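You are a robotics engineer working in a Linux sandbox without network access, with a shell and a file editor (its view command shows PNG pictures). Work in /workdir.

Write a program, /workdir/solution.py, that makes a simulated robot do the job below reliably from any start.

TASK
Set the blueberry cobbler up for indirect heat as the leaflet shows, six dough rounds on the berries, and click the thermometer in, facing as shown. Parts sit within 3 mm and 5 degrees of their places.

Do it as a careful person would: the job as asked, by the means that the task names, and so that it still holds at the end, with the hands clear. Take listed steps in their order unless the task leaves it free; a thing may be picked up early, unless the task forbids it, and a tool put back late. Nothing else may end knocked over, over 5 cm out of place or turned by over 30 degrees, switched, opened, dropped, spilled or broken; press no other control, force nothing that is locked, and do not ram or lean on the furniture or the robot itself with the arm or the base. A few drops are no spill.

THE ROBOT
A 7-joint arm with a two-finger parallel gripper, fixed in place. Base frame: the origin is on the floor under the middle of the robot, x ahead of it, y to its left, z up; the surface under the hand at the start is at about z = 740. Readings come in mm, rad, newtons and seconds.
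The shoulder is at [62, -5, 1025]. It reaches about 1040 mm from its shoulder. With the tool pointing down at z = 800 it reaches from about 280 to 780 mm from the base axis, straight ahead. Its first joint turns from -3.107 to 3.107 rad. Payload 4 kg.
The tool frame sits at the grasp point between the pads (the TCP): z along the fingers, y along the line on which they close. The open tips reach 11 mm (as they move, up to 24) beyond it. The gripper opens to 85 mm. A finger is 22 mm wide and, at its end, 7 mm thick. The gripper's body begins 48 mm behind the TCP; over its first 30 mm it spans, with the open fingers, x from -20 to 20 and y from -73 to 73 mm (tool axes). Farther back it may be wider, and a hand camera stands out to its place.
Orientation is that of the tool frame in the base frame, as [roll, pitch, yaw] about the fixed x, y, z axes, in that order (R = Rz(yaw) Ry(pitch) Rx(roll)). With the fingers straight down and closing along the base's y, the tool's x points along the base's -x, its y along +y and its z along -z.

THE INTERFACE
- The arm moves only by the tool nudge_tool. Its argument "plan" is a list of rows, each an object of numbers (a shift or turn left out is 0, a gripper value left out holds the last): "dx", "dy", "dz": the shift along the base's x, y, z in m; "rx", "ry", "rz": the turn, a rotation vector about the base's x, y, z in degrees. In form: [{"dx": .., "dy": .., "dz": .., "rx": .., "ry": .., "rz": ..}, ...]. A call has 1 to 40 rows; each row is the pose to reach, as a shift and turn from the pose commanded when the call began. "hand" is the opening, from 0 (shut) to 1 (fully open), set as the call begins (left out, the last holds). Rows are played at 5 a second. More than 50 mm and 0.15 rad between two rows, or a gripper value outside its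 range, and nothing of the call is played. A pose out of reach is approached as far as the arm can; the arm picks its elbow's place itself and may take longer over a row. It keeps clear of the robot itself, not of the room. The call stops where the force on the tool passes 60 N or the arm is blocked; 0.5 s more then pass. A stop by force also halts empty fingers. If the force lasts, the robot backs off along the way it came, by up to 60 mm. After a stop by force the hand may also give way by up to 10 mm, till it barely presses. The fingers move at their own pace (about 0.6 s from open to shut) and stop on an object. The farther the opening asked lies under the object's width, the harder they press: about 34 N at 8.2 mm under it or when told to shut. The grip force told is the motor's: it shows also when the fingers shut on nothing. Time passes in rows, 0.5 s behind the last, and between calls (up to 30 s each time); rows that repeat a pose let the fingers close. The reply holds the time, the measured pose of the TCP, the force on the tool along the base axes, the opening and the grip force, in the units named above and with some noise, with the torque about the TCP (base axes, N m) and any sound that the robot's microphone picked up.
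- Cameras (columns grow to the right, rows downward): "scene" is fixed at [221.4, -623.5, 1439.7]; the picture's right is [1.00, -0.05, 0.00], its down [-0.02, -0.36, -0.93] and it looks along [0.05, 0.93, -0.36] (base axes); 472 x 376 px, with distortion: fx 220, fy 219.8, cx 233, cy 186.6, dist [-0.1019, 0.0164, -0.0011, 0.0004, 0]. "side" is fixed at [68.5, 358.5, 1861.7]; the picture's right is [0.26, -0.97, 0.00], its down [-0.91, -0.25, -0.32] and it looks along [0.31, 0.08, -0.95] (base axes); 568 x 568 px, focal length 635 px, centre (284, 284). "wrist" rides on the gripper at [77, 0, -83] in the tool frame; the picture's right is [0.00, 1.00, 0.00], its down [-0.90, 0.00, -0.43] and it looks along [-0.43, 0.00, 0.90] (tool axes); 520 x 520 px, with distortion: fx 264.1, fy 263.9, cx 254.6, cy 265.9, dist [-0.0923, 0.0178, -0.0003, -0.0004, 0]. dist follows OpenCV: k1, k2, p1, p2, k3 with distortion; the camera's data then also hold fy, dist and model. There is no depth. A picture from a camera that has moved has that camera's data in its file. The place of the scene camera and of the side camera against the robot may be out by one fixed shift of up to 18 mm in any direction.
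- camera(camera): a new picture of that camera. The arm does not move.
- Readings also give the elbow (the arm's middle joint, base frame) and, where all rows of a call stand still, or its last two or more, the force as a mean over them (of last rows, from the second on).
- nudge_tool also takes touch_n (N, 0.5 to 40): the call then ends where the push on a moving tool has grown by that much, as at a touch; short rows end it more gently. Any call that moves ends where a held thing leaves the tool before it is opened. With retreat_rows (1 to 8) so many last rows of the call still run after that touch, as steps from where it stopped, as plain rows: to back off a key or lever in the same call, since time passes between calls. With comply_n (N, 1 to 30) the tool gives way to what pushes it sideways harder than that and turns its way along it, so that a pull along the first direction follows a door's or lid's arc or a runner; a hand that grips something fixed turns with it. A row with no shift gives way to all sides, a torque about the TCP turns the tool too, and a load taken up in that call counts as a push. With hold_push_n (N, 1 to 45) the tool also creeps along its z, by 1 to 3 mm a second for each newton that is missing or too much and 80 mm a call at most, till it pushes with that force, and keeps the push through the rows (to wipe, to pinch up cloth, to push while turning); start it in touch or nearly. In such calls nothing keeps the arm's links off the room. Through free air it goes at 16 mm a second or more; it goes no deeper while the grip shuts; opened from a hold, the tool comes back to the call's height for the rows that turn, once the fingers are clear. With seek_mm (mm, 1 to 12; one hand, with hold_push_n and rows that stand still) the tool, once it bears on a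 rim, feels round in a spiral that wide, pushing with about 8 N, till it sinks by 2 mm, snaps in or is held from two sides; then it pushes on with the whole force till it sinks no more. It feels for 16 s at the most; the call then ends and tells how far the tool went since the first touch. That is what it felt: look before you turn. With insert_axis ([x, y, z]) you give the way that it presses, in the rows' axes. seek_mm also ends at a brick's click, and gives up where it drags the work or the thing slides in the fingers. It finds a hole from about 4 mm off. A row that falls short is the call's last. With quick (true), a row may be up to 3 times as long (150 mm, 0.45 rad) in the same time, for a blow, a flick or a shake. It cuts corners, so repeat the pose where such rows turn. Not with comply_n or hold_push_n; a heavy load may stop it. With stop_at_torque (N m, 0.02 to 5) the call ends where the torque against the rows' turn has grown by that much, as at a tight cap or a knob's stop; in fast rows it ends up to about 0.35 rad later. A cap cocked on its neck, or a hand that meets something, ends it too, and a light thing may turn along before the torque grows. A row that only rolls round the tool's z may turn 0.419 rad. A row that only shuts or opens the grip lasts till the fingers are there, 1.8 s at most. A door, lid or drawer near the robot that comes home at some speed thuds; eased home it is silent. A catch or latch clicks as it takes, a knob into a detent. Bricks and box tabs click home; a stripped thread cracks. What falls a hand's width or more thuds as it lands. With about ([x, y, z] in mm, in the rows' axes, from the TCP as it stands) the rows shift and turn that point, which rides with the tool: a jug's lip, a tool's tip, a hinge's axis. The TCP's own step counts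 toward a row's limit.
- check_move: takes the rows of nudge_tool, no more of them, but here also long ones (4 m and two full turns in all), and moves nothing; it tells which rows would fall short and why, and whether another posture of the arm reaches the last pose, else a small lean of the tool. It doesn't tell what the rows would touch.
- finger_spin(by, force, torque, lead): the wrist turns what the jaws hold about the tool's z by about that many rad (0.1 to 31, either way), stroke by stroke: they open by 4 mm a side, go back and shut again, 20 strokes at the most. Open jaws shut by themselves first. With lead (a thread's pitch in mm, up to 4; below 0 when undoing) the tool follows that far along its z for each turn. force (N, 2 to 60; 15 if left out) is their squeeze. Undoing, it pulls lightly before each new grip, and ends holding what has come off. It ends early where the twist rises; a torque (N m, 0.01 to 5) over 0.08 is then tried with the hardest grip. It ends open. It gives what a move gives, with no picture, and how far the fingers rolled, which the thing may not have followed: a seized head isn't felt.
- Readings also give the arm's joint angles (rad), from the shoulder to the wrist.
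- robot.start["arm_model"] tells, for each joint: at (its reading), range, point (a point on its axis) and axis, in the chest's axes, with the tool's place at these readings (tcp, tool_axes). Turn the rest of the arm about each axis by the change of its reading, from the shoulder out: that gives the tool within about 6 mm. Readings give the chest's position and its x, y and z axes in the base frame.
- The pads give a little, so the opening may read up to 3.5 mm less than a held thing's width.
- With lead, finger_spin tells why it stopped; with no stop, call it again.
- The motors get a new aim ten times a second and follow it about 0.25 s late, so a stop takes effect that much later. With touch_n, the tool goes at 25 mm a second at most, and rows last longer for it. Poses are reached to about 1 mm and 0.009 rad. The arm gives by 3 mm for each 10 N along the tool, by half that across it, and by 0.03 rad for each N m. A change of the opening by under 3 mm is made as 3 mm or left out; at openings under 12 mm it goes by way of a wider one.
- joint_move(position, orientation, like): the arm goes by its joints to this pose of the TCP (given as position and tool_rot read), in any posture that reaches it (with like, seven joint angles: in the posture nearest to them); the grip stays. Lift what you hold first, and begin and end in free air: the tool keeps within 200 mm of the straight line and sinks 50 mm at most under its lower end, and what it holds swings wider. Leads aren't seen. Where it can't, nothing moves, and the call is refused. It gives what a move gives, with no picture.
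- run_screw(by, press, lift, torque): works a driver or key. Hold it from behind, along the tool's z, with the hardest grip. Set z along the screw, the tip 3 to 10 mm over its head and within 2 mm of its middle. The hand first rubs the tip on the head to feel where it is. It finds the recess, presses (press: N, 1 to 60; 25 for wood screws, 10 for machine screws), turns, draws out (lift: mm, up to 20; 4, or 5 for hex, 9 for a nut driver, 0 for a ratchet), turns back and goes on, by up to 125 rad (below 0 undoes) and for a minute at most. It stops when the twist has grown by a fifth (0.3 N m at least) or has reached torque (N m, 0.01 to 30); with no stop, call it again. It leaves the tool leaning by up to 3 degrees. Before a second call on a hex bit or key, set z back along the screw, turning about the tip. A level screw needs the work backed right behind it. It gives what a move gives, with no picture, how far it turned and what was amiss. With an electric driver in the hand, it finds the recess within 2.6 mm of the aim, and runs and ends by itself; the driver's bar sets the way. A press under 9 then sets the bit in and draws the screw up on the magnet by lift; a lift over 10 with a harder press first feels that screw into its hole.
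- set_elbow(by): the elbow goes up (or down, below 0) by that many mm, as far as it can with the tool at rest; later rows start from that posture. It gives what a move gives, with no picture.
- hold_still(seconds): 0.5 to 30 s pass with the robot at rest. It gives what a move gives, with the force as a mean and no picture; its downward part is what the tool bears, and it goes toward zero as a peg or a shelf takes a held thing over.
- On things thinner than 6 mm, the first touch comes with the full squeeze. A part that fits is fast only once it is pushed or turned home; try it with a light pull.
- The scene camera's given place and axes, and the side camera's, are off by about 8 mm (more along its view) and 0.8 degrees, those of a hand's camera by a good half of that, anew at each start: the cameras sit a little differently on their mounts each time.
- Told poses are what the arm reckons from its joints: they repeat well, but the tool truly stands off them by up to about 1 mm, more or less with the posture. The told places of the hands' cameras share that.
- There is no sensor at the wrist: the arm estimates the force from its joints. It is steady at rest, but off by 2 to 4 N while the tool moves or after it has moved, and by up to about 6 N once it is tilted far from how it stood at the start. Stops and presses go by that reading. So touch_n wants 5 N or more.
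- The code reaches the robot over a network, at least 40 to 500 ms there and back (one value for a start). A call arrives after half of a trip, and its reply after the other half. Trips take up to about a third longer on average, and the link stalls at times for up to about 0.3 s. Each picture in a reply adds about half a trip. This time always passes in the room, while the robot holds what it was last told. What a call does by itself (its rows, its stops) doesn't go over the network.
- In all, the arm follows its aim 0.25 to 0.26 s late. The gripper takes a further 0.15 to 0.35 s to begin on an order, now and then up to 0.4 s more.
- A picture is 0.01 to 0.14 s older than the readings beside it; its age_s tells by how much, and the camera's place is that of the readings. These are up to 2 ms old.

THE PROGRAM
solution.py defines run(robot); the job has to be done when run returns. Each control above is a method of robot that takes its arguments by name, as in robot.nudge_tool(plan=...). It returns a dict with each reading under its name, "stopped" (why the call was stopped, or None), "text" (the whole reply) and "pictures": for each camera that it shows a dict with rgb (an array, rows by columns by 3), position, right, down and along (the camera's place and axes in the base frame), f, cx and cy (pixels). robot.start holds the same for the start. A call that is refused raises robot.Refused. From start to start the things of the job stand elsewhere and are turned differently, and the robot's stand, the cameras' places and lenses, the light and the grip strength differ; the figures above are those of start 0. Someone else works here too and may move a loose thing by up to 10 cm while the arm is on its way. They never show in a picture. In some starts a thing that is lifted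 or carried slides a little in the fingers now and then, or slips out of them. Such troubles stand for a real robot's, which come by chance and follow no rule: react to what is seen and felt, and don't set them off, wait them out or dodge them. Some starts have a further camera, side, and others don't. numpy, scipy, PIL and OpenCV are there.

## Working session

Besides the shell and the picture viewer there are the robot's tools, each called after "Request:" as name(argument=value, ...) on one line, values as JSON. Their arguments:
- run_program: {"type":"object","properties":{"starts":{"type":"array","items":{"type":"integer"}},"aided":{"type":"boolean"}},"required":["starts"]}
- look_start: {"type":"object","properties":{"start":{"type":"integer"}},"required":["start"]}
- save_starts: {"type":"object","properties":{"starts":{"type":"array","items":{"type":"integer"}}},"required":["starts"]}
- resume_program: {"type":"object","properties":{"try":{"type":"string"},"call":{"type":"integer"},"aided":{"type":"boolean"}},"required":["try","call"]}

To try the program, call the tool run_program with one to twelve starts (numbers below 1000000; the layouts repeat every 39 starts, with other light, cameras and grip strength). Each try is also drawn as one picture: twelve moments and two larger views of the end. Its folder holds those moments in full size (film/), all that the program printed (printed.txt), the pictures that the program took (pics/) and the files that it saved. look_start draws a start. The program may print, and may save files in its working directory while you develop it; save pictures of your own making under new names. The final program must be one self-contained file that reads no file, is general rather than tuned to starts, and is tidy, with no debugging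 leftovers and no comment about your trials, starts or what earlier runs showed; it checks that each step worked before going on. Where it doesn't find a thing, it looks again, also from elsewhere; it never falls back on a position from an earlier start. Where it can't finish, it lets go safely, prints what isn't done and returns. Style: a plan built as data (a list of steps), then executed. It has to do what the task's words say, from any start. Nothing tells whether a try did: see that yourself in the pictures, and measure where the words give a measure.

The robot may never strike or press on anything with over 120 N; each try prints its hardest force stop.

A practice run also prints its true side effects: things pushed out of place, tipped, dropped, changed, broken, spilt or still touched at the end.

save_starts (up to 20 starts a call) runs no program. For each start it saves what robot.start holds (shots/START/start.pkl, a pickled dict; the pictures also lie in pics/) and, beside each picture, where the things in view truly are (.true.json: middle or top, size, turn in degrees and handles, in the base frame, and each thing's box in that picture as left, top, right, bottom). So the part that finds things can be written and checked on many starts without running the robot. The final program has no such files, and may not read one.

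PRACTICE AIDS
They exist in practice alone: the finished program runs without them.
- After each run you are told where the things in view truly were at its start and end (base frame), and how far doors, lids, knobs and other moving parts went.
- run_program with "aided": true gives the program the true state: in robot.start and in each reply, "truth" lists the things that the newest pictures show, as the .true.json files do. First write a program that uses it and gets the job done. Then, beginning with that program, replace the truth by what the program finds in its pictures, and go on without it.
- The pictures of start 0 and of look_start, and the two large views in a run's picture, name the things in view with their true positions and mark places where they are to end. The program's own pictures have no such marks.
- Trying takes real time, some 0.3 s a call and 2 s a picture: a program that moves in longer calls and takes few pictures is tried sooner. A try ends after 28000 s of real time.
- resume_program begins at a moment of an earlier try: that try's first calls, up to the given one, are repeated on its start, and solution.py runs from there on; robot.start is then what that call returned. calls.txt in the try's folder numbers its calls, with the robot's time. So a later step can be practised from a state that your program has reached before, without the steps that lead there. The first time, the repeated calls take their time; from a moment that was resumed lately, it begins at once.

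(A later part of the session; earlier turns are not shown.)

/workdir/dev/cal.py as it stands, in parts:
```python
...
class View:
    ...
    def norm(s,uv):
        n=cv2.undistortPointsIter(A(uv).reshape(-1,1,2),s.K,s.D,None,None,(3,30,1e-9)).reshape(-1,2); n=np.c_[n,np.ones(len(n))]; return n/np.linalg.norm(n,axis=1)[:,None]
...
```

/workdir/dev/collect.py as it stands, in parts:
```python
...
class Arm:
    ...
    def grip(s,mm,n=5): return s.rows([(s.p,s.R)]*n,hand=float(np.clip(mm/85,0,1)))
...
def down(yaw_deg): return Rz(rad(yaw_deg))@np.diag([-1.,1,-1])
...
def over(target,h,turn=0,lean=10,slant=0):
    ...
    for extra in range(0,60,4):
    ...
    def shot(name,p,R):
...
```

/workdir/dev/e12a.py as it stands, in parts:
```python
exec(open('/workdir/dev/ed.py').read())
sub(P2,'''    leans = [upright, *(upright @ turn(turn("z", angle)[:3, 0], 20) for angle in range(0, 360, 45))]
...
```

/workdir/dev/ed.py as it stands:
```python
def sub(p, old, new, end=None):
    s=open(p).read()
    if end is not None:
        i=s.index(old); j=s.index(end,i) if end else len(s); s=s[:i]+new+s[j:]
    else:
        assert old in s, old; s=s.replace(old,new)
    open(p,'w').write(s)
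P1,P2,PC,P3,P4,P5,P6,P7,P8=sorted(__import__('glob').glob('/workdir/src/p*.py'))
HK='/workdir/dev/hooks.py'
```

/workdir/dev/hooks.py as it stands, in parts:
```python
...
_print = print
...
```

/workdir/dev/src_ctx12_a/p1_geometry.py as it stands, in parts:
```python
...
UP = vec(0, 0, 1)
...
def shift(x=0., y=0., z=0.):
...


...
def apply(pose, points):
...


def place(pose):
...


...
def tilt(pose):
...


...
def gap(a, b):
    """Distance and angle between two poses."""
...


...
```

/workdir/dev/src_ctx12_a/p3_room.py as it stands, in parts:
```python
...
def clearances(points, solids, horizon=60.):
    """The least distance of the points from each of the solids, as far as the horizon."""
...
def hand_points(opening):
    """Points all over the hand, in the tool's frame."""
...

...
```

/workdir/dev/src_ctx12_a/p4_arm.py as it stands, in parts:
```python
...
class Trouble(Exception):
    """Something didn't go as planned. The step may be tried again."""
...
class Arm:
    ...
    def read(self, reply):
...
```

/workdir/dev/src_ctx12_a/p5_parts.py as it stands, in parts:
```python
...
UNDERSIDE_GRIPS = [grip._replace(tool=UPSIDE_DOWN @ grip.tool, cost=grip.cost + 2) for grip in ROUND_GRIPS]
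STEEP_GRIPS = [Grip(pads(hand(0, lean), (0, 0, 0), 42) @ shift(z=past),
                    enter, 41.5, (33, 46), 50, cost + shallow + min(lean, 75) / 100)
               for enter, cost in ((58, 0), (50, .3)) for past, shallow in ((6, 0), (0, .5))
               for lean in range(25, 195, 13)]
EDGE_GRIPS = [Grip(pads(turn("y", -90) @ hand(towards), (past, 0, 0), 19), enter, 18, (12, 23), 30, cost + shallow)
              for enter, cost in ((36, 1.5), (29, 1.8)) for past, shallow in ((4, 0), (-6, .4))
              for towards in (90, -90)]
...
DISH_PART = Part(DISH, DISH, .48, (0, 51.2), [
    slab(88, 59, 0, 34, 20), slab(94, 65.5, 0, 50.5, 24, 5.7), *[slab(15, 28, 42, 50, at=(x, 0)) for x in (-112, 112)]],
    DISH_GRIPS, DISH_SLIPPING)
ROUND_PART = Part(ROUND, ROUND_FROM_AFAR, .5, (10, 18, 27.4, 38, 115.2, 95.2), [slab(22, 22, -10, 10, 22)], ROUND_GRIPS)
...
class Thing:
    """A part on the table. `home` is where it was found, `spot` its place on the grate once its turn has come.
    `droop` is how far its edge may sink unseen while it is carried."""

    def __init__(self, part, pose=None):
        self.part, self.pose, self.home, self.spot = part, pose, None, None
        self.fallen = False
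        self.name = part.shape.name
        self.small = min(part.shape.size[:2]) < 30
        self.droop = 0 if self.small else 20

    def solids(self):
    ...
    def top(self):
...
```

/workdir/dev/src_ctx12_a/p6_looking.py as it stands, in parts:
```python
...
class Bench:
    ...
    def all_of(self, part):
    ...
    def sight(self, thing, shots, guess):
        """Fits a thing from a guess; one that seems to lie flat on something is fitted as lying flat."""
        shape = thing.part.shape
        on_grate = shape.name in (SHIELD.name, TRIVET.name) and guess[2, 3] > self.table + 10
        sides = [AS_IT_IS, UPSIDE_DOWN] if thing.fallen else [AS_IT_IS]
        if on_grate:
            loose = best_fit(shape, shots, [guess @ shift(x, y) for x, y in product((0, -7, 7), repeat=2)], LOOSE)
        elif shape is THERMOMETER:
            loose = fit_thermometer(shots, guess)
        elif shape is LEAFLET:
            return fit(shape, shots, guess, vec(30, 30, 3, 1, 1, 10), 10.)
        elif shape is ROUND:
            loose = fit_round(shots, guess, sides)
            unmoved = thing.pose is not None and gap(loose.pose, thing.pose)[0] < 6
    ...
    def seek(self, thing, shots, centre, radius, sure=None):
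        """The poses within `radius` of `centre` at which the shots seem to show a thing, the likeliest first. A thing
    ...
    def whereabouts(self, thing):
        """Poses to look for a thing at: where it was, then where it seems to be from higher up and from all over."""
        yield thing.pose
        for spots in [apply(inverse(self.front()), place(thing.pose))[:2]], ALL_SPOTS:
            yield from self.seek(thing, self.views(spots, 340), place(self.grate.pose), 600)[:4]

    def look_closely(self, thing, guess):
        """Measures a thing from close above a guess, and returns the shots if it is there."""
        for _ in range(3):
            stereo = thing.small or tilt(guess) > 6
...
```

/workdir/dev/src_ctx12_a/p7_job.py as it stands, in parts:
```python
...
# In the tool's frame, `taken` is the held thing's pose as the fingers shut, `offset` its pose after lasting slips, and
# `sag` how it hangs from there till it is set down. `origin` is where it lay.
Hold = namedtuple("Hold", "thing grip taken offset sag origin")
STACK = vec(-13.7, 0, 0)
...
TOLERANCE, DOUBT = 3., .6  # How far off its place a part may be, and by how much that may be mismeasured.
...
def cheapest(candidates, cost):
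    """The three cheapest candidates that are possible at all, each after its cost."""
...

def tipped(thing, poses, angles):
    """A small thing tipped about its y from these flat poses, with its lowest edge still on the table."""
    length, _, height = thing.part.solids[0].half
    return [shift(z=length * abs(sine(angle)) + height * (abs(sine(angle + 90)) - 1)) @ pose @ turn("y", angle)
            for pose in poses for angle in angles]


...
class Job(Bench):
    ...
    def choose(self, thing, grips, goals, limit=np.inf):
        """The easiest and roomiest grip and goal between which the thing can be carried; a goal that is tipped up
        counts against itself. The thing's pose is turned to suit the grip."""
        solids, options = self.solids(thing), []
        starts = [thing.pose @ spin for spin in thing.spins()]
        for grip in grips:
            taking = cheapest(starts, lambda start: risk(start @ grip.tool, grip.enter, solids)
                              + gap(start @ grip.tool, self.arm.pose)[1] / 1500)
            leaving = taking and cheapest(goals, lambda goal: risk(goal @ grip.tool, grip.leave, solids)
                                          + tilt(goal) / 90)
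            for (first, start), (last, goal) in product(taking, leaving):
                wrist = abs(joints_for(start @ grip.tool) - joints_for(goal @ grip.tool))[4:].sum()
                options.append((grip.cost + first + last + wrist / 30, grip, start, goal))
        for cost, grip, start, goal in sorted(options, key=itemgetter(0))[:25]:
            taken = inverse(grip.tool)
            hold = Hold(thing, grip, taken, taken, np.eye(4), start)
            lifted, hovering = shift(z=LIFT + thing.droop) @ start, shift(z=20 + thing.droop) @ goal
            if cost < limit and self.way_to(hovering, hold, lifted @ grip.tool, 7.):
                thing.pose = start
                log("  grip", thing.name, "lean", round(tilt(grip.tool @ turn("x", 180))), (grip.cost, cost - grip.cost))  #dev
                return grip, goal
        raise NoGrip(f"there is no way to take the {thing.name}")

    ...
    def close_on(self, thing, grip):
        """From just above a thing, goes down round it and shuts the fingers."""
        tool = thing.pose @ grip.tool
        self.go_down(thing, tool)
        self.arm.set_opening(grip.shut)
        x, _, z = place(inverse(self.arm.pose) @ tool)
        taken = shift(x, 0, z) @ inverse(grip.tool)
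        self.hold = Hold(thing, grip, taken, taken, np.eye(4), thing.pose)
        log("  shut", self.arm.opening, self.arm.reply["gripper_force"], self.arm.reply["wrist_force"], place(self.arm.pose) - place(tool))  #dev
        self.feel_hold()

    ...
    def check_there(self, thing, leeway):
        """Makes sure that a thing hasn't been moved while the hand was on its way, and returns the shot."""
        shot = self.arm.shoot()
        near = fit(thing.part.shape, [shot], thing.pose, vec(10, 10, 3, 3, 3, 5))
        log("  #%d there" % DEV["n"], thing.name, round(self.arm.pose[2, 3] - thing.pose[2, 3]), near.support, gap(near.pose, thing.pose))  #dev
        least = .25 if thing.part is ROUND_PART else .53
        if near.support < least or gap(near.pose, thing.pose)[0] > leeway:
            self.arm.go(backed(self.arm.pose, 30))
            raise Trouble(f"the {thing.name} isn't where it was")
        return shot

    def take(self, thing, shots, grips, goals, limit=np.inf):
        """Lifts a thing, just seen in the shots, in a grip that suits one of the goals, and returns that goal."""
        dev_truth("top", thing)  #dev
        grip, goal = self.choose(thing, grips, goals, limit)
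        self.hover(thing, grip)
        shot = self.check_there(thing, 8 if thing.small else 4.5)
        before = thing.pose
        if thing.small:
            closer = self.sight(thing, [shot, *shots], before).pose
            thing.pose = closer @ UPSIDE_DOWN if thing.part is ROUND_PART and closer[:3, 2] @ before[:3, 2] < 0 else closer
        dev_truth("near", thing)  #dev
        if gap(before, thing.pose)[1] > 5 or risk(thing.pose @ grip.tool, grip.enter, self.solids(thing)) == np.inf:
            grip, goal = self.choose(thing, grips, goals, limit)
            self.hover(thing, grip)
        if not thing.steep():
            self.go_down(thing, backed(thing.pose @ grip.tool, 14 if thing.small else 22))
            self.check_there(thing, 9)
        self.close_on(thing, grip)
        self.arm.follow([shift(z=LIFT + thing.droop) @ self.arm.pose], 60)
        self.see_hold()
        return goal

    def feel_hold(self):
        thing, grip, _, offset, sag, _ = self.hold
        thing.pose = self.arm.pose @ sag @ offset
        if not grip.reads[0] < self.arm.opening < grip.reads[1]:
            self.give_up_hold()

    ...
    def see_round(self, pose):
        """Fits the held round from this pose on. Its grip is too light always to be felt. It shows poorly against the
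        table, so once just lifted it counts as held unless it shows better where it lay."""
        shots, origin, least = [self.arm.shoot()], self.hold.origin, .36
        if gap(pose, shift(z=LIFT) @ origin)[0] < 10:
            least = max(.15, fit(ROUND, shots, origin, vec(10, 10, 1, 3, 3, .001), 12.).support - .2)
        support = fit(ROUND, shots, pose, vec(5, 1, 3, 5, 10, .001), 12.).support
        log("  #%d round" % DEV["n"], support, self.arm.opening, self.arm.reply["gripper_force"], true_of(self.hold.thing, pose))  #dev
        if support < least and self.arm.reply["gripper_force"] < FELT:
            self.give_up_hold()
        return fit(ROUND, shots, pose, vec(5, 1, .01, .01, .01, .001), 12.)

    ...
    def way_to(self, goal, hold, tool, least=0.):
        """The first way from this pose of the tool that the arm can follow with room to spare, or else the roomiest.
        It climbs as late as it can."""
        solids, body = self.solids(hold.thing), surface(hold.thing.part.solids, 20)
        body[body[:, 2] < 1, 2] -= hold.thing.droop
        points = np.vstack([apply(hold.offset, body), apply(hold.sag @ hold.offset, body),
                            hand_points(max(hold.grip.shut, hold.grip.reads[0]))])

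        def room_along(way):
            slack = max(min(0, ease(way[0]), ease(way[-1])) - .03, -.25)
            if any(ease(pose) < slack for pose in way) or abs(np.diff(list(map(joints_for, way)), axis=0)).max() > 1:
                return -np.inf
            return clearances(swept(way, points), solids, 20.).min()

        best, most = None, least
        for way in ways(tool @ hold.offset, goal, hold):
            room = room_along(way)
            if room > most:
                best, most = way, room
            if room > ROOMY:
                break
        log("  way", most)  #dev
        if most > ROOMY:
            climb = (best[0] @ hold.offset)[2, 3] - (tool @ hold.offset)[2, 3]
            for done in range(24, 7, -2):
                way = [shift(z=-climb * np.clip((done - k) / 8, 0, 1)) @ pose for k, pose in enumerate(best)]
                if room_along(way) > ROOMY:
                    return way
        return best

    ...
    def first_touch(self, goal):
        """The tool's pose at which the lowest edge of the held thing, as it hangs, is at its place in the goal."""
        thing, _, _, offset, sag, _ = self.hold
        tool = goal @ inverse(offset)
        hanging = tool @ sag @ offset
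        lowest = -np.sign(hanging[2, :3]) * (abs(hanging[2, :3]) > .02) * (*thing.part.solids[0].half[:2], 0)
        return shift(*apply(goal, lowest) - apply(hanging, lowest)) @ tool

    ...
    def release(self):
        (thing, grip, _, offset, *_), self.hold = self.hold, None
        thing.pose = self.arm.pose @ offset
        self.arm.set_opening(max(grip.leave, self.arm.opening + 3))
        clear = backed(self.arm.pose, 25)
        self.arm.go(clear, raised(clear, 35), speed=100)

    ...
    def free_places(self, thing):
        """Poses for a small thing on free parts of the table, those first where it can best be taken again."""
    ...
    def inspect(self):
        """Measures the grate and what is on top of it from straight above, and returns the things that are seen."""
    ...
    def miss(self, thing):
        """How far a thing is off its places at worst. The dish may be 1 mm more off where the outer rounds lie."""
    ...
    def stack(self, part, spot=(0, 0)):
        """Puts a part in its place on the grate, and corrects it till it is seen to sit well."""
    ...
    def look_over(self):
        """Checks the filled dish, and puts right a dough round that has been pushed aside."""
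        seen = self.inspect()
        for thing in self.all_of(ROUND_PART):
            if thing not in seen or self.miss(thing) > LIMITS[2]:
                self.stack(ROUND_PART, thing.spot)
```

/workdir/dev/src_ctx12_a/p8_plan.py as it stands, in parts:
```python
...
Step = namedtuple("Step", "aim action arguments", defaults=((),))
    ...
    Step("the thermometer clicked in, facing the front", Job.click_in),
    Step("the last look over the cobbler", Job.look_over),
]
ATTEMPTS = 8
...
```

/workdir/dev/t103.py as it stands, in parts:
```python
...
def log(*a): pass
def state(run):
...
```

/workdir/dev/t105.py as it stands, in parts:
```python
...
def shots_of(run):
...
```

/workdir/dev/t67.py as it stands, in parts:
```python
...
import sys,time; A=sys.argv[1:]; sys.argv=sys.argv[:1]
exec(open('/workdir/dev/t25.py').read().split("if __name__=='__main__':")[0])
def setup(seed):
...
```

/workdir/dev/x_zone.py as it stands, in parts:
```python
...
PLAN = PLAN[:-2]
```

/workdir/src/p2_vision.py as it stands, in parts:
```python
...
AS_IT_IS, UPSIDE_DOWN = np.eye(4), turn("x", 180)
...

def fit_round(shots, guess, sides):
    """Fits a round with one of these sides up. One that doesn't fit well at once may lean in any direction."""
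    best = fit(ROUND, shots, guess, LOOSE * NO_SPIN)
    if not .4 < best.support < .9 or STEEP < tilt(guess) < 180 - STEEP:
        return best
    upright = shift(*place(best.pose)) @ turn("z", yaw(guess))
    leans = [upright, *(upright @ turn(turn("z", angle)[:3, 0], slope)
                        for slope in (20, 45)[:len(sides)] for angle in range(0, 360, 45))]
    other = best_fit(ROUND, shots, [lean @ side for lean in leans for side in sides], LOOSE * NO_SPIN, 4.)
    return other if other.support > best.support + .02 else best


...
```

```bash
cd /workdir; cat > dev/e12b.py <<'E'
exec(open('/workdir/dev/ed.py').read())
sub(P2,'''def fit_round(shots, guess, sides):
    """Fits a round with one of these sides up. One that doesn't fit well at once may lean in any direction."""''',
'''def fit_round(shots, guess, sides, slopes):
    """Fits a round with one of these sides up. One that doesn't fit well at once may lean by about one of the slopes,
    in any direction."""''')
sub(P2,'''for slope in (20, 45)[:len(sides)] for angle''','''for slope in slopes for angle''')
sub(P6,'''        sides = [AS_IT_IS, UPSIDE_DOWN] if thing.fallen else [AS_IT_IS]
''','''        sides, slopes = ([AS_IT_IS, UPSIDE_DOWN], [20, 45]) if thing.fallen else ([AS_IT_IS], [20])
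''')
sub(P6,'fit_round(shots, guess, sides)','fit_round(shots, guess, sides, slopes)')
# where a lost thing was taken from
sub(P6,'''        """Poses to look for a thing at: where it was, then where it seems to be from higher up and from all over."""
''','''        """Poses to look for a thing at: where it was, where it seems to be from higher up and from all over, and where
        it was last taken from."""
''')
sub(P6,'''place(self.grate.pose), 600)[:4]

''','''place(self.grate.pose), 600)[:4]
        if thing.origin is not None:
            yield thing.origin

''')
sub(P5,'''    """A part on the table. `home` is where it was found, `spot` its place on the grate once its turn has come.
    `droop` is how far its edge may sink unseen while it is carried."""
''','''    """A part on the table. `home` is where it was found, `origin` where it was last taken from, and `spot` its place
    on the grate once its turn has come. `droop` is how far its edge may sink unseen while it is carried."""
''')
sub(P5,'''        self.part, self.pose, self.home, self.spot = part, pose, None, None
''','''        self.part, self.pose = part, pose
        self.home = self.origin = self.spot = None
''')
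sub(P7,'''# `sag` how it hangs from there till it is set down. `origin` is where it lay.
Hold = namedtuple("Hold", "thing grip taken offset sag origin")''','''# `sag` how it hangs from there till it is set down.
Hold = namedtuple("Hold", "thing grip taken offset sag")''')
sub(P7,'Hold(thing, grip, taken, taken, np.eye(4), start)','Hold(thing, grip, taken, taken, np.eye(4))')
sub(P7,'self.hold = Hold(thing, grip, taken, taken, np.eye(4), thing.pose)','self.hold, thing.origin = Hold(thing, grip, taken, taken, np.eye(4)), thing.pose')
sub(P7,'thing, grip, _, offset, sag, _ = self.hold','thing, grip, _, offset, sag = self.hold')
sub(P7,'thing, _, _, offset, sag, _ = self.hold','thing, _, _, offset, sag = self.hold')
sub(P7,'(thing, grip, _, offset, *_), self.hold','(thing, grip, _, offset, _), self.hold')
sub(P7,'self.hold.origin','self.hold.thing.origin')
# shut fingers
sub(P7,'''            if cost < limit and self.way_to(hovering, hold, lifted @ grip.tool, 7.):
''','''            shuts_freely = clearances(apply(start @ grip.tool, shut_hand(grip)), solids, 5.).min() > 0
            if cost < limit and shuts_freely and self.way_to(hovering, hold, lifted @ grip.tool, 7.):
''')
sub(P7,'''        points = np.vstack([apply(hold.offset, body), apply(hold.sag @ hold.offset, body),
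                            hand_points(max(hold.grip.shut, hold.grip.reads[0]))])
''','''        points = np.vstack([apply(hold.offset, body), apply(hold.sag @ hold.offset, body), shut_hand(hold.grip)])
''')
sub(P7,'''def tipped(thing''','''def shut_hand(grip):
    return hand_points(max(grip.shut, grip.reads[0]))


def tipped(thing''')
# side kept, shorter line
sub(P7,'''            closer = self.sight(thing, [shot, *shots], before).pose
            thing.pose = closer @ UPSIDE_DOWN if thing.part is ROUND_PART and closer[:3, 2] @ before[:3, 2] < 0 else closer
''','''            thing.pose = self.sight(thing, [shot, *shots], before).pose
        if thing.part is ROUND_PART and thing.pose[:3, 2] @ before[:3, 2] < 0:
            thing.pose = thing.pose @ UPSIDE_DOWN
''')
# hidden from close by
sub(P7,'''        least = .25 if thing.part is ROUND_PART else .53
        if near.support < least or gap(near.pose, thing.pose)[0] > leeway:
''','''        least = .25 if thing.part is ROUND_PART else .53
        hidden = thing.fallen and clearances(np.linspace(shot.eye, thing.top(), 40), self.solids(thing)).min() < 5
        if not hidden and (near.support < least or gap(near.pose, thing.pose)[0] > leeway):
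''')
sub(P7,'''        """Makes sure that a thing hasn't been moved while the hand was on its way, and returns the shot."""''',
'''        """Makes sure that a thing hasn't been moved while the hand was on its way, and returns the shot. One that has
        fallen behind another may not show from here."""''')
sub(P7,'''                self.stack(ROUND_PART, thing.spot)
''','''                self.stack(ROUND_PART, thing.spot)

    def check_dish(self):
        dish, = self.all_of(DISH_PART)
        if dish not in self.inspect() or self.miss(dish) > TOLERANCE + DOUBT:
            raise Trouble("the filled dish doesn't show in its place")
''')
sub(P8,'''    Step("the last look over the cobbler", Job.look_over),
''','''    Step("the last look over the rounds", Job.look_over),
    Step("the dish still in its place", Job.check_dish),
''')
E
python3 dev/e12b.py; grep -n "hold\.origin\|Hold(\|hold\[" src/*.py dev/hooks.py dev/x_zone.py; cat dev/x_zone.py; grep -n "def top" -A2 src/p5_parts.py
```

```text
src/p7_job.py:95:            hold = Hold(thing, grip, taken, taken, np.eye(4))
src/p7_job.py:117:        self.hold, thing.origin = Hold(thing, grip, taken, taken, np.eye(4)), thing.pose

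def dev_drop(job, way):
    """Test drop of each round once, at the stack's front or over the dish."""
    h = job.hold; arm = job.arm
    if h.thing.part is not ROUND_PART: return
    rng = DEV.setdefault('rng', np.random.default_rng(int(abs(job.grate.pose[0, 3]) * 1000) + 5))
    done = DEV.setdefault('dropped', set())
    if id(h.thing) in done: return
    done.add(id(h.thing))
    if rng.random() > .75: return
    F = inverse(job.front()); P = [apply(F, place(t @ h.offset)) for t in way]
    ks = [k for k in range(2, 24) if P[k][1] > -135 and abs(P[k][0]) < 150]
    if not ks: return
    k = int(rng.choice(ks))
    if not (arm.follow(way[:1]) and arm.follow(way[1:k + 1])): return job.see_hold()
    arm.nudge([way[min(k + 2, 24)] if gap(way[k], way[min(k + 2, 24)])[1] < 8 else way[k]], hand=52 / FULL_OPENING)
    arm.nudge([arm.pose] * 3, hand=46 / FULL_OPENING)
    log('  DROP', h.thing.name, k, P[k])
    job.give_up_hold()
_carry_out = carry_out
def carry_out(job, step):
    for _ in range(ATTEMPTS):
        try:
            step.action(job, *step.arguments)
            return True
        except MISHAPS as trouble:
            print(f"{step.aim[4:]}: {str(trouble)[-28:]}") if 'in the fingers' not in str(trouble) else log('!!', step.aim, trouble)
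            if not isinstance(trouble, Trouble): log("!! BUG", __import__("traceback").format_exc())
            job.let_go()
            if 'to be found' in str(trouble) and 'dough' in step.aim:
                T = {tuple(t['centre']) for c in ('scene', 'wrist') for t in job.arm.robot.camera(camera=c).get('truth') or [] if 'round' in t['name'] and t['centre'][2] > 700}
                log('  TRUE', sorted(T))
                if len(T) < len(job.all_of(ROUND_PART)):
                    job.things.remove(next(t for t in job.all_of(ROUND_PART) if t.spot == step.arguments[1])); print('gone'); return True
    return False
PLAN = PLAN[:-2]
109:    def top(self):
110-        return apply(self.pose, (0, 0, self.part.shape.size[2]))
111-
```

```bash
cd /workdir; cat > dev/e12c.py <<'E'
exec(open('/workdir/dev/ed.py').read())
sub(P7,'''        hidden = thing.fallen and clearances(np.linspace(shot.eye, thing.top(), 40), self.solids(thing)).min() < 5
''','''        sight_line = np.linspace(shot.eye, place(thing.pose) + thing.part.shape.size[2] * UP, 40)
        hidden = thing.fallen and clearances(sight_line, self.solids(thing)).min() < 5
''')
sub('/workdir/dev/x_zone.py','PLAN = PLAN[:-2]','PLAN = PLAN[:-3] + PLAN[-1:]')
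E
python3 dev/e12c.py; cat dev/t25.py | head -60; nproc
```

```text
import json,sys,os
sys.argv=sys.argv[:]; exec(open('/workdir/dev/t24.py').read().split("if __name__")[0])
def log(*a): LOG.append(a)
LOG=[]
def layout(i):
    T={}
    for f in glob.glob(f'/workdir/shots/{i}/**/*.true.json',recursive=True):
        d=json.load(open(f)); d=d if isinstance(d,list) else d['things']
        for t in d: T[(t['name'],tuple(t['centre']))]=t
    class R: start=pickle.load(open(f'/workdir/shots/{i}/start.pkl','rb'))
    j=Job(R); T=list(T.values()); g=[t for t in T if 'baking' in t['name']][0]
    for key,part in (('baking',GRATE_PART),('leaflet',LEAFLET_PART),('shield',SHIELD_PART),('dish',DISH_PART),('trivet',TRIVET_PART),('round',ROUND_PART),('thermometer',THERMOMETER_PART),('block',BLOCK_PART),('floured',BOARD_PART)):
        for t in T:
            if key not in t['name'] or np.hypot(*(vec(*t['centre'])-g['centre'])[:2])>620: continue
            c=vec(*t['centre']); P=shift(*c[:2],740)@turn('z',t['yaw'])
            if key=='round': P[2,3]=c[2]
            if key=='thermometer':
                P=shift(*c)@turn('z',t['yaw']+90)@turn('y',90-t.get('tilt',90))@shift(-15.5)
                if t.get('tilt',90)>100 or t.get('tilt',90)<85: P=shift(z=1)@P
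            if key=='leaflet':
                if np.hypot(*(c-g['centre'])[:2])>330: continue
                P=P@(turn('z',0) if P[:3,1]@(c-SHOULDER)>0 else turn('z',180))@shift(0,-67,2)
            j.things.append(Thing(part,P)); j.things[-1].home=P
    j.grate=j.things[0]; j.fence_off(); return j
def fake_move(j,thing,grips,goals,limit=np.inf):
    H=[]; j.travel=lambda tool: H.append(np.linalg.norm(apply(tool,place(CAMERA))-thing.top())); j.arm.shoot=lambda: None; j.arm.opening=46
    for aside in ((-60,60) if thing.small else (0,)): j.view(thing.top(),190 if thing.small else 250,aside=aside)
    far=' FAR%.0f'%max(H) if max(H)>(210 if thing.small else 260) else ''
    return fake_move2(j,thing,grips,goals,limit)+far
def fake_move2(j,thing,grips,goals,limit=np.inf):
    grip,goal=j.choose(thing,grips,goals,limit); c=LOG[-1][-1]; lean=LOG[-1][-2]; n=len(LOG)
    j.arm.pose=shift(z=40+thing.droop)@thing.pose@grip.tool; j.arm.opening=np.mean(grip.reads); o=inverse(grip.tool); j.hold=Hold(thing,grip,o,o,np.eye(4),thing.pose)
    j.way_to(shift(z=20+thing.droop)@goal,j.hold,j.arm.pose); room=LOG[-1][-1]; J=len(LOG)-n-1; lean=str(lean)+('J%d'%LOG[-2][-1] if J else ''); thing.pose=goal; j.arm.pose=goal@grip.tool
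    return f'{thing.name[:2]}{lean}:{c[1]:.1f}'+(f' room{room:.0f}' if room<10 else '') if c[1]>1.3 or J or room<10 or thing.part is THERMOMETER_PART else ''
def fake(j,out):
    def take(thing,shots,grips,goals):
        out.append('aside '+fake_move(j,thing,grips,goals)); thing.pose=level(thing.pose); thing.pose[2,3]=j.table+thing.part.levels[0]
    j.take=take; j.put=j.locate=lambda x: None
if __name__=='__main__':
  for i in map(int,sys.argv[1:]) if len(sys.argv)>1 else range(39):
    j=layout(i); out=[]; th=(j.all_of(THERMOMETER_PART) or [None])[0]
    fake(j,out)
    if len(j.things)!=14: out.append('n=%d'%len(j.things))
    try:
        if th: j.clear_parts()
        for step in PLAN[2:11]:
            part,spot=(*step.arguments,(0,0))[:2]; L=[t for t in j.all_of(part) if t.spot is None]
            if not L: continue
            t=max(L,key=j.elbow_room); t.spot=spot; out.append(fake_move(j,t,part.grips,[j.places_of(t)[0]@s for s in t.spins()]))
        if th:
            goals=j.standing_goals()
            try: out.append(fake_move(j,th,STANDING_GRIPS,goals,3.5))
            except NoGrip: j.lay_aside(th,None); out.append(fake_move(j,th,STANDING_GRIPS,goals))
            e,g,ps=j.turn_to_front(th.pose); out.append('face %.2f %.0f gap %.0f'%(e,gap(ps[0],ps[-1])[1],clearances(swept([p@g.tool for p in ps],hand_points(34)),j.solids(th)).min()))
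    except Trouble as e: out.append('TROUBLE '+str(e))
    _print(i,' '.join(o for o in out if o),flush=True)
2
```

```bash
cd /workdir; cat > dev/t111.py <<'E'
"""replay of the close looks at fallen rounds"""
exec(open('/workdir/dev/t105.py').read().split("if __name__")[0])
import re
def one(run):
    S=shots_of(run); j=state(run); out=[]; fell=False
    for line in open(f'/workdir/runs/{run}/log.txt'):
        if line.startswith('=='): fell=False
        if 'DROP' in line: fell=True
        m=re.match(r'\s+#(\d+) top dough round \[(.*?)\] tilt (\S+) .*truetilt (\d+)',line)
        if not(m and fell): continue
        n=int(m[1]); p=np.array(m[2].split(),float); t=Thing(ROUND_PART,shift(*p+(8,5,3))); t.fallen=True
        T=[q['centre'] for q in S[n].truth if 'round' in q['name']]
        if not T: continue
        c=min(T,key=lambda q:np.linalg.norm(p-q))
        j.things=[x for x in j.things if x.part is not ROUND_PART]+[Thing(ROUND_PART,shift(*q)) for q in T if q is not c]+[t]
        P=j.seek(t,[S[n-1],S[n]],p,110); f=lambda a:min(a,180-a)
        out.append((run,n,int(m[4]),round(float(m[3])),round(tilt(P[0])) if P else None,round(abs(f(float(m[3]))-f(int(m[4])))),round(abs(f(tilt(P[0]))-f(int(m[4])))) if P else 99,round(float(np.linalg.norm(place(P[0])-c)),1) if P else 99))
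    return out
if __name__=='__main__':
    from multiprocessing import Pool
    runs=sorted(r.split('/')[-1] for r in glob.glob('/workdir/runs/060_*'))
    with Pool(4) as p: R=sum(p.map(one,runs,1),[])
    _print(len(R),'old bad',sum(r[5]>8 for r in R),'new bad',sum(r[6]>8 or r[7]>3 for r in R))
    for r in R:
        if r[5]>8 or r[6]>8 or r[7]>3: _print(r)
E
timeout 560 python3 dev/t111.py
```

```text
79 old bad 12 new bad 4
('060_start41', 37, 28, 16, 16, 12, 12, 1.7)
('060_start41', 52, 14, 4, 4, 10, 10, 1.8)
('060_start48', 101, 43, 7, 45, 36, 2, 1.6)
('060_start48', 164, 18, 4, 4, 14, 14, 3.4)
('060_start48', 171, 18, 6, 6, 12, 12, 3.6)
('060_start61', 51, 140, 19, 40, 21, 0, 1.2)
('060_start61', 55, 140, 15, 39, 25, 1, 0.6)
('060_start61', 59, 140, 2, 40, 38, 0, 1.1)
('060_start61', 63, 140, 18, 40, 22, 0, 1.6)
('060_start61', 67, 140, 25, 40, 15, 0, 1.1)
('060_start61', 71, 140, 4, 40, 36, 0, 1.4)
('060_start61', 75, 140, 20, 40, 20, 0, 1.4)
```

```bash
cd /workdir; sed -i 's/j.hold=Hold(thing,grip,o,o,np.eye(4),thing.pose)/j.hold=Hold(thing,grip,o,o,np.eye(4))/' dev/t25.py
python3 - <<'E'
s=open('/workdir/dev/t25.py').read()
s=s.replace("if __name__=='__main__':","""_cl=clearances; VETO=[]
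def clearances(points,solids,horizon=60.):
    r=_cl(points,solids,horizon)
    if horizon==5. and r.min()<=0: VETO.append(round(float(r.min()),1))
    return r
if __name__=='__main__':""").replace("flush=True)","'VETO %s'%VETO if VETO else '',flush=True); VETO.clear()")
open('/workdir/dev/t112.py','w').write(s)
E
(timeout 550 python3 dev/t112.py $(seq 0 19) > /tmp/a.txt 2>&1 &  timeout 550 python3 dev/t112.py $(seq 20 38) > /tmp/b.txt 2>&1; wait); cat /tmp/a.txt /tmp/b.txt | cut -c1-170
```

```text
0 n=13 th50:1.6 face 0.21 170 gap 20 
1 n=13 th50:1.7 face 0.25 100 gap 20 
2 n=12 aside th55J53:1.0 th50:1.6 face 0.22 160 gap 20 VETO [-0.4, -0.4, -0.4]
3 n=13 aside th65:0.8 aside th0:0.3 FAR233 th50:1.5 face 0.22 160 gap 20 
4 n=12 th50:1.5 face 0.25 100 gap 20 
5 n=13 th50:1.6 face 0.26 90 gap 20 
6 n=13 aside th12:0.6 th50:1.6 face 0.26 90 gap 20 
7 n=13 th50:1.8 face 0.26 80 gap 20 
8 n=13 aside th0:0.4 th50:1.6 face 0.21 170 gap 20 
9 n=11 th42:1.5 face 0.25 100 gap 20 
10 n=12 aside th0:0.5 th50:1.6 face 0.26 90 gap 20 
11 n=12 th42:1.4 face 0.26 90 gap 20 
12 aside th24:0.6 th50:1.6 face 0.23 150 gap 20 
13 n=11 th42:1.6 face 0.21 170 gap 20 
14 n=12 th50:1.5 face 0.26 80 gap 20 
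15 n=13 th50:1.6 face 0.22 150 gap 20 
16 n=12 aside th55:0.8 th50:1.5 face 0.26 90 gap 20 
17 n=13 th42:1.3 face 0.26 80 gap 20 
18 n=12 aside th12:0.7 th50:1.6 face 0.21 180 gap 20 
19 n=11 th42:1.4 face 0.26 90 gap 20 
20 n=13 th50:1.6 face 0.25 100 gap 20 
21 n=13 aside th45:0.9 th50:1.6 face 0.26 90 gap 20 VETO [-0.2, -0.2, -0.2]
22 n=13 aside th0:0.4 th50:1.6 face 0.26 80 gap 20 
23 n=12 aside th0:0.3 th50:1.6 face 0.26 90 gap 20 
24 n=13 aside th0:0.4 th50:1.5 face 0.22 150 gap 20 
25 n=13  FAR233 th50:1.7 face 0.26 90 gap 20 
26 n=12 aside th45:0.9 th50:1.6 face 0.21 170 gap 20 
27 n=11 do35:1.4 FAR233 th50:1.4 face 0.26 90 gap 20 
28 n=12 aside th45:1.1 th50:1.6 face 0.26 90 gap 20 
29 n=12 aside th12:0.4 th50:1.6 face 0.26 90 gap 20 
30 n=11 th42:1.5 face 0.26 80 gap 20 
31 n=13 th50:1.7 face 0.26 80 gap 20 
32 n=13 aside th12:0.8 th50:1.6 face 0.26 80 gap 20 
33 n=13 aside th0:0.6 th50:1.6 face 0.22 160 gap 20 
34 n=13 aside th45J57:1.2 th50:1.6 face 0.26 90 gap 20 
35 n=13 aside th0:0.4 th56:2.1 face 0.09 10 gap 17 
36 aside th45J42:1.2 th50:1.5 face 0.21 170 gap 20 
37 n=12  FAR233 th50:1.5 face 0.21 170 gap 20 
38 n=11 aside th0:0.3 th50:1.5 face 0.22 160 gap 20 
```

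```bash
cd /workdir; sed -i 's/shut_hand(grip)), solids, 5.).min() > 0$/shut_hand(grip)), solids, 5.).min() > -1/' src/p7_job.py; grep -n "shuts_freely =" src/p7_job.py; cat > dev/t113.py <<'E'
exec(open('/workdir/dev/t105.py').read().split("if __name__")[0])
def log(*a): _print(*a)
S=shots_of('060_start41'); j=state('060_start41')
t=min(j.all_of(ROUND_PART),key=lambda t:gap(t.pose,shift(321,438,758))[0]); t.fallen=True; t.pose=shift(530,490,840)
t.pose=j.seek(t,[S[103],S[104]],place(t.pose),110)[0]; _print(place(t.pose),tilt(t.pose))
class A: pose=S[104].arm
j.arm=A
_cl=clearances
def clearances(points,solids,horizon=60.):
    r=_cl(points,solids,horizon)
    if horizon==5.: _print('shut',round(float(r.min()),1))
    return r
goals = tipped(t, j.free_places(t)[:40], (0, 18, 36, 90, 100, 180))
g,goal=j.choose(t,STEEP_GRIPS + EDGE_GRIPS + UNDERSIDE_GRIPS,goals); T=t.pose@g.tool
_print(g[1:],place(T),T[:3,1],T[:3,2],tilt(goal))
E
python3 dev/t113.py
```

```text
97:            shuts_freely = clearances(apply(start @ grip.tool, shut_hand(grip)), solids, 5.).min() > -1
    seek dough round [np.float64(0.31279046611379324), np.float64(0.3074305419879111), np.float64(0.26678436537684524), np.float64(0.26134381410917434), np.float64(0.2539537704992764), np.float64(0.23786316057811183)]
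    seek dough round [np.float64(0.8926174496644296), np.float64(0.8441558441558441), np.float64(0.8333333333333334), np.float64(0.8333333333333334), np.float64(0.8082191780821918), np.float64(0.7894736842105263)]
[536.7 494.6 846.6] 89.94434007212372
shut -0.2
  way 18.707707847130255
  grip dough round lean 90 (0.75, np.float64(1.0798519503482276))
(58, 41.5, (33, 46), 50, 0.75) [534.6 494.6 862.4] [ 1.  -0.   0.1] [ 0.1 -0.  -1. ] 36.0
```

```bash
cd /workdir; sed -i 's/shut_hand(grip)), solids, 5.).min() > -1$/shut_hand(grip)), solids[1:], 5.).min() > .5/' src/p7_job.py; python3 dev/t113.py | tail -8 | cut -c1-150; sed -i 's/r.min()<=0: VETO/r.min()<=1.5: VETO/' dev/t112.py
(timeout 500 python3 dev/t112.py $(seq 0 19) > /tmp/a.txt 2>&1 &  timeout 500 python3 dev/t112.py $(seq 20 38) > /tmp/b.txt 2>&1; wait); cat /tmp/a.txt /tmp/b.txt | grep "VETO\|TROUBLE\|Error" | cut -c1-170; cat /tmp/a.txt /tmp/b.txt | wc -l
```

```text
[536.7 494.6 846.6] 89.94434007212372
shut -0.2
shut -0.2
shut -0.2
shut 2.6
  way 18.441525199347062
  grip dough round lean 90 (0.75, np.float64(1.0875609702021187))
(58, 41.5, (33, 46), 50, 0.75) [532.6 494.7 862. ] [ 1.  -0.   0.3] [ 0.3 -0.  -1. ] 36.0
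1 n=13 th50:1.7 face 0.25 100 gap 20 VETO [1.4]
31 n=13 th50:1.7 face 0.26 80 gap 20 VETO [1.4]
33 n=13 aside th0:0.6 th50:1.6 face 0.22 160 gap 20 VETO [1.0]
35 n=13 aside th0:0.4 th56:2.1 face 0.09 10 gap 17 VETO [1.4, 0.8, 0.8, 0.8, 0.8, 0.8, 0.8]
39
```

```bash
cd /workdir; cat > dev/e12d.py <<'E'
exec(open('/workdir/dev/ed.py').read())
sub(P7,'''            shuts_freely = clearances(apply(start @ grip.tool, shut_hand(grip)), solids[1:], 5.).min() > .5
            if cost < limit and shuts_freely and self.way_to''','''            if cost < limit and self.way_to''')
sub(P7,'''            leaving = taking and cheapest(''','''            taking = [(cost, start) for cost, start in taking  # The shutting fingers mustn't push anything else.
                      if clearances(apply(start @ grip.tool, shut_hand(grip)), solids[1:], 5.).min() > .5]
            leaving = taking and cheapest(''')
E
python3 dev/e12d.py; python3 dev/t113.py | tail -2 | cut -c1-150; sed -n 76,104p src/p7_job.py; python3 build.py final; python3 dev/lint.py; python3 build.py exp dev/x_zone.py
```

```text
  grip dough round lean 90 (0.75, np.float64(1.0875609702021187))
(58, 41.5, (33, 46), 50, 0.75) [532.6 494.7 862. ] [ 1.  -0.   0.3] [ 0.3 -0.  -1. ] 36.0
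        self.hold = None
        self.standing = None
        self.dial_up = False

    def choose(self, thing, grips, goals, limit=np.inf):
        """The easiest and roomiest grip and goal between which the thing can be carried; a goal that is tipped up
        counts against itself. The thing's pose is turned to suit the grip."""
        solids, options = self.solids(thing), []
        starts = [thing.pose @ spin for spin in thing.spins()]
        for grip in grips:
            taking = cheapest(starts, lambda start: risk(start @ grip.tool, grip.enter, solids)
                              + gap(start @ grip.tool, self.arm.pose)[1] / 1500)
            taking = [(cost, start) for cost, start in taking  # The shutting fingers mustn't push anything else.
                      if clearances(apply(start @ grip.tool, shut_hand(grip)), solids[1:], 5.).min() > .5]
            leaving = taking and cheapest(goals, lambda goal: risk(goal @ grip.tool, grip.leave, solids)
                                          + tilt(goal) / 90)
            for (first, start), (last, goal) in product(taking, leaving):
                wrist = abs(joints_for(start @ grip.tool) - joints_for(goal @ grip.tool))[4:].sum()
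                options.append((grip.cost + first + last + wrist / 30, grip, start, goal))
        for cost, grip, start, goal in sorted(options, key=itemgetter(0))[:25]:
            taken = inverse(grip.tool)
            hold = Hold(thing, grip, taken, taken, np.eye(4))
            lifted, hovering = shift(z=LIFT + thing.droop) @ start, shift(z=20 + thing.droop) @ goal
            if cost < limit and self.way_to(hovering, hold, lifted @ grip.tool, 7.):
                thing.pose = start
                log("  grip", thing.name, "lean", round(tilt(grip.tool @ turn("x", 180))), (grip.cost, cost - grip.cost))  #dev
                return grip, goal
        raise NoGrip(f"there is no way to take the {thing.name}")
```

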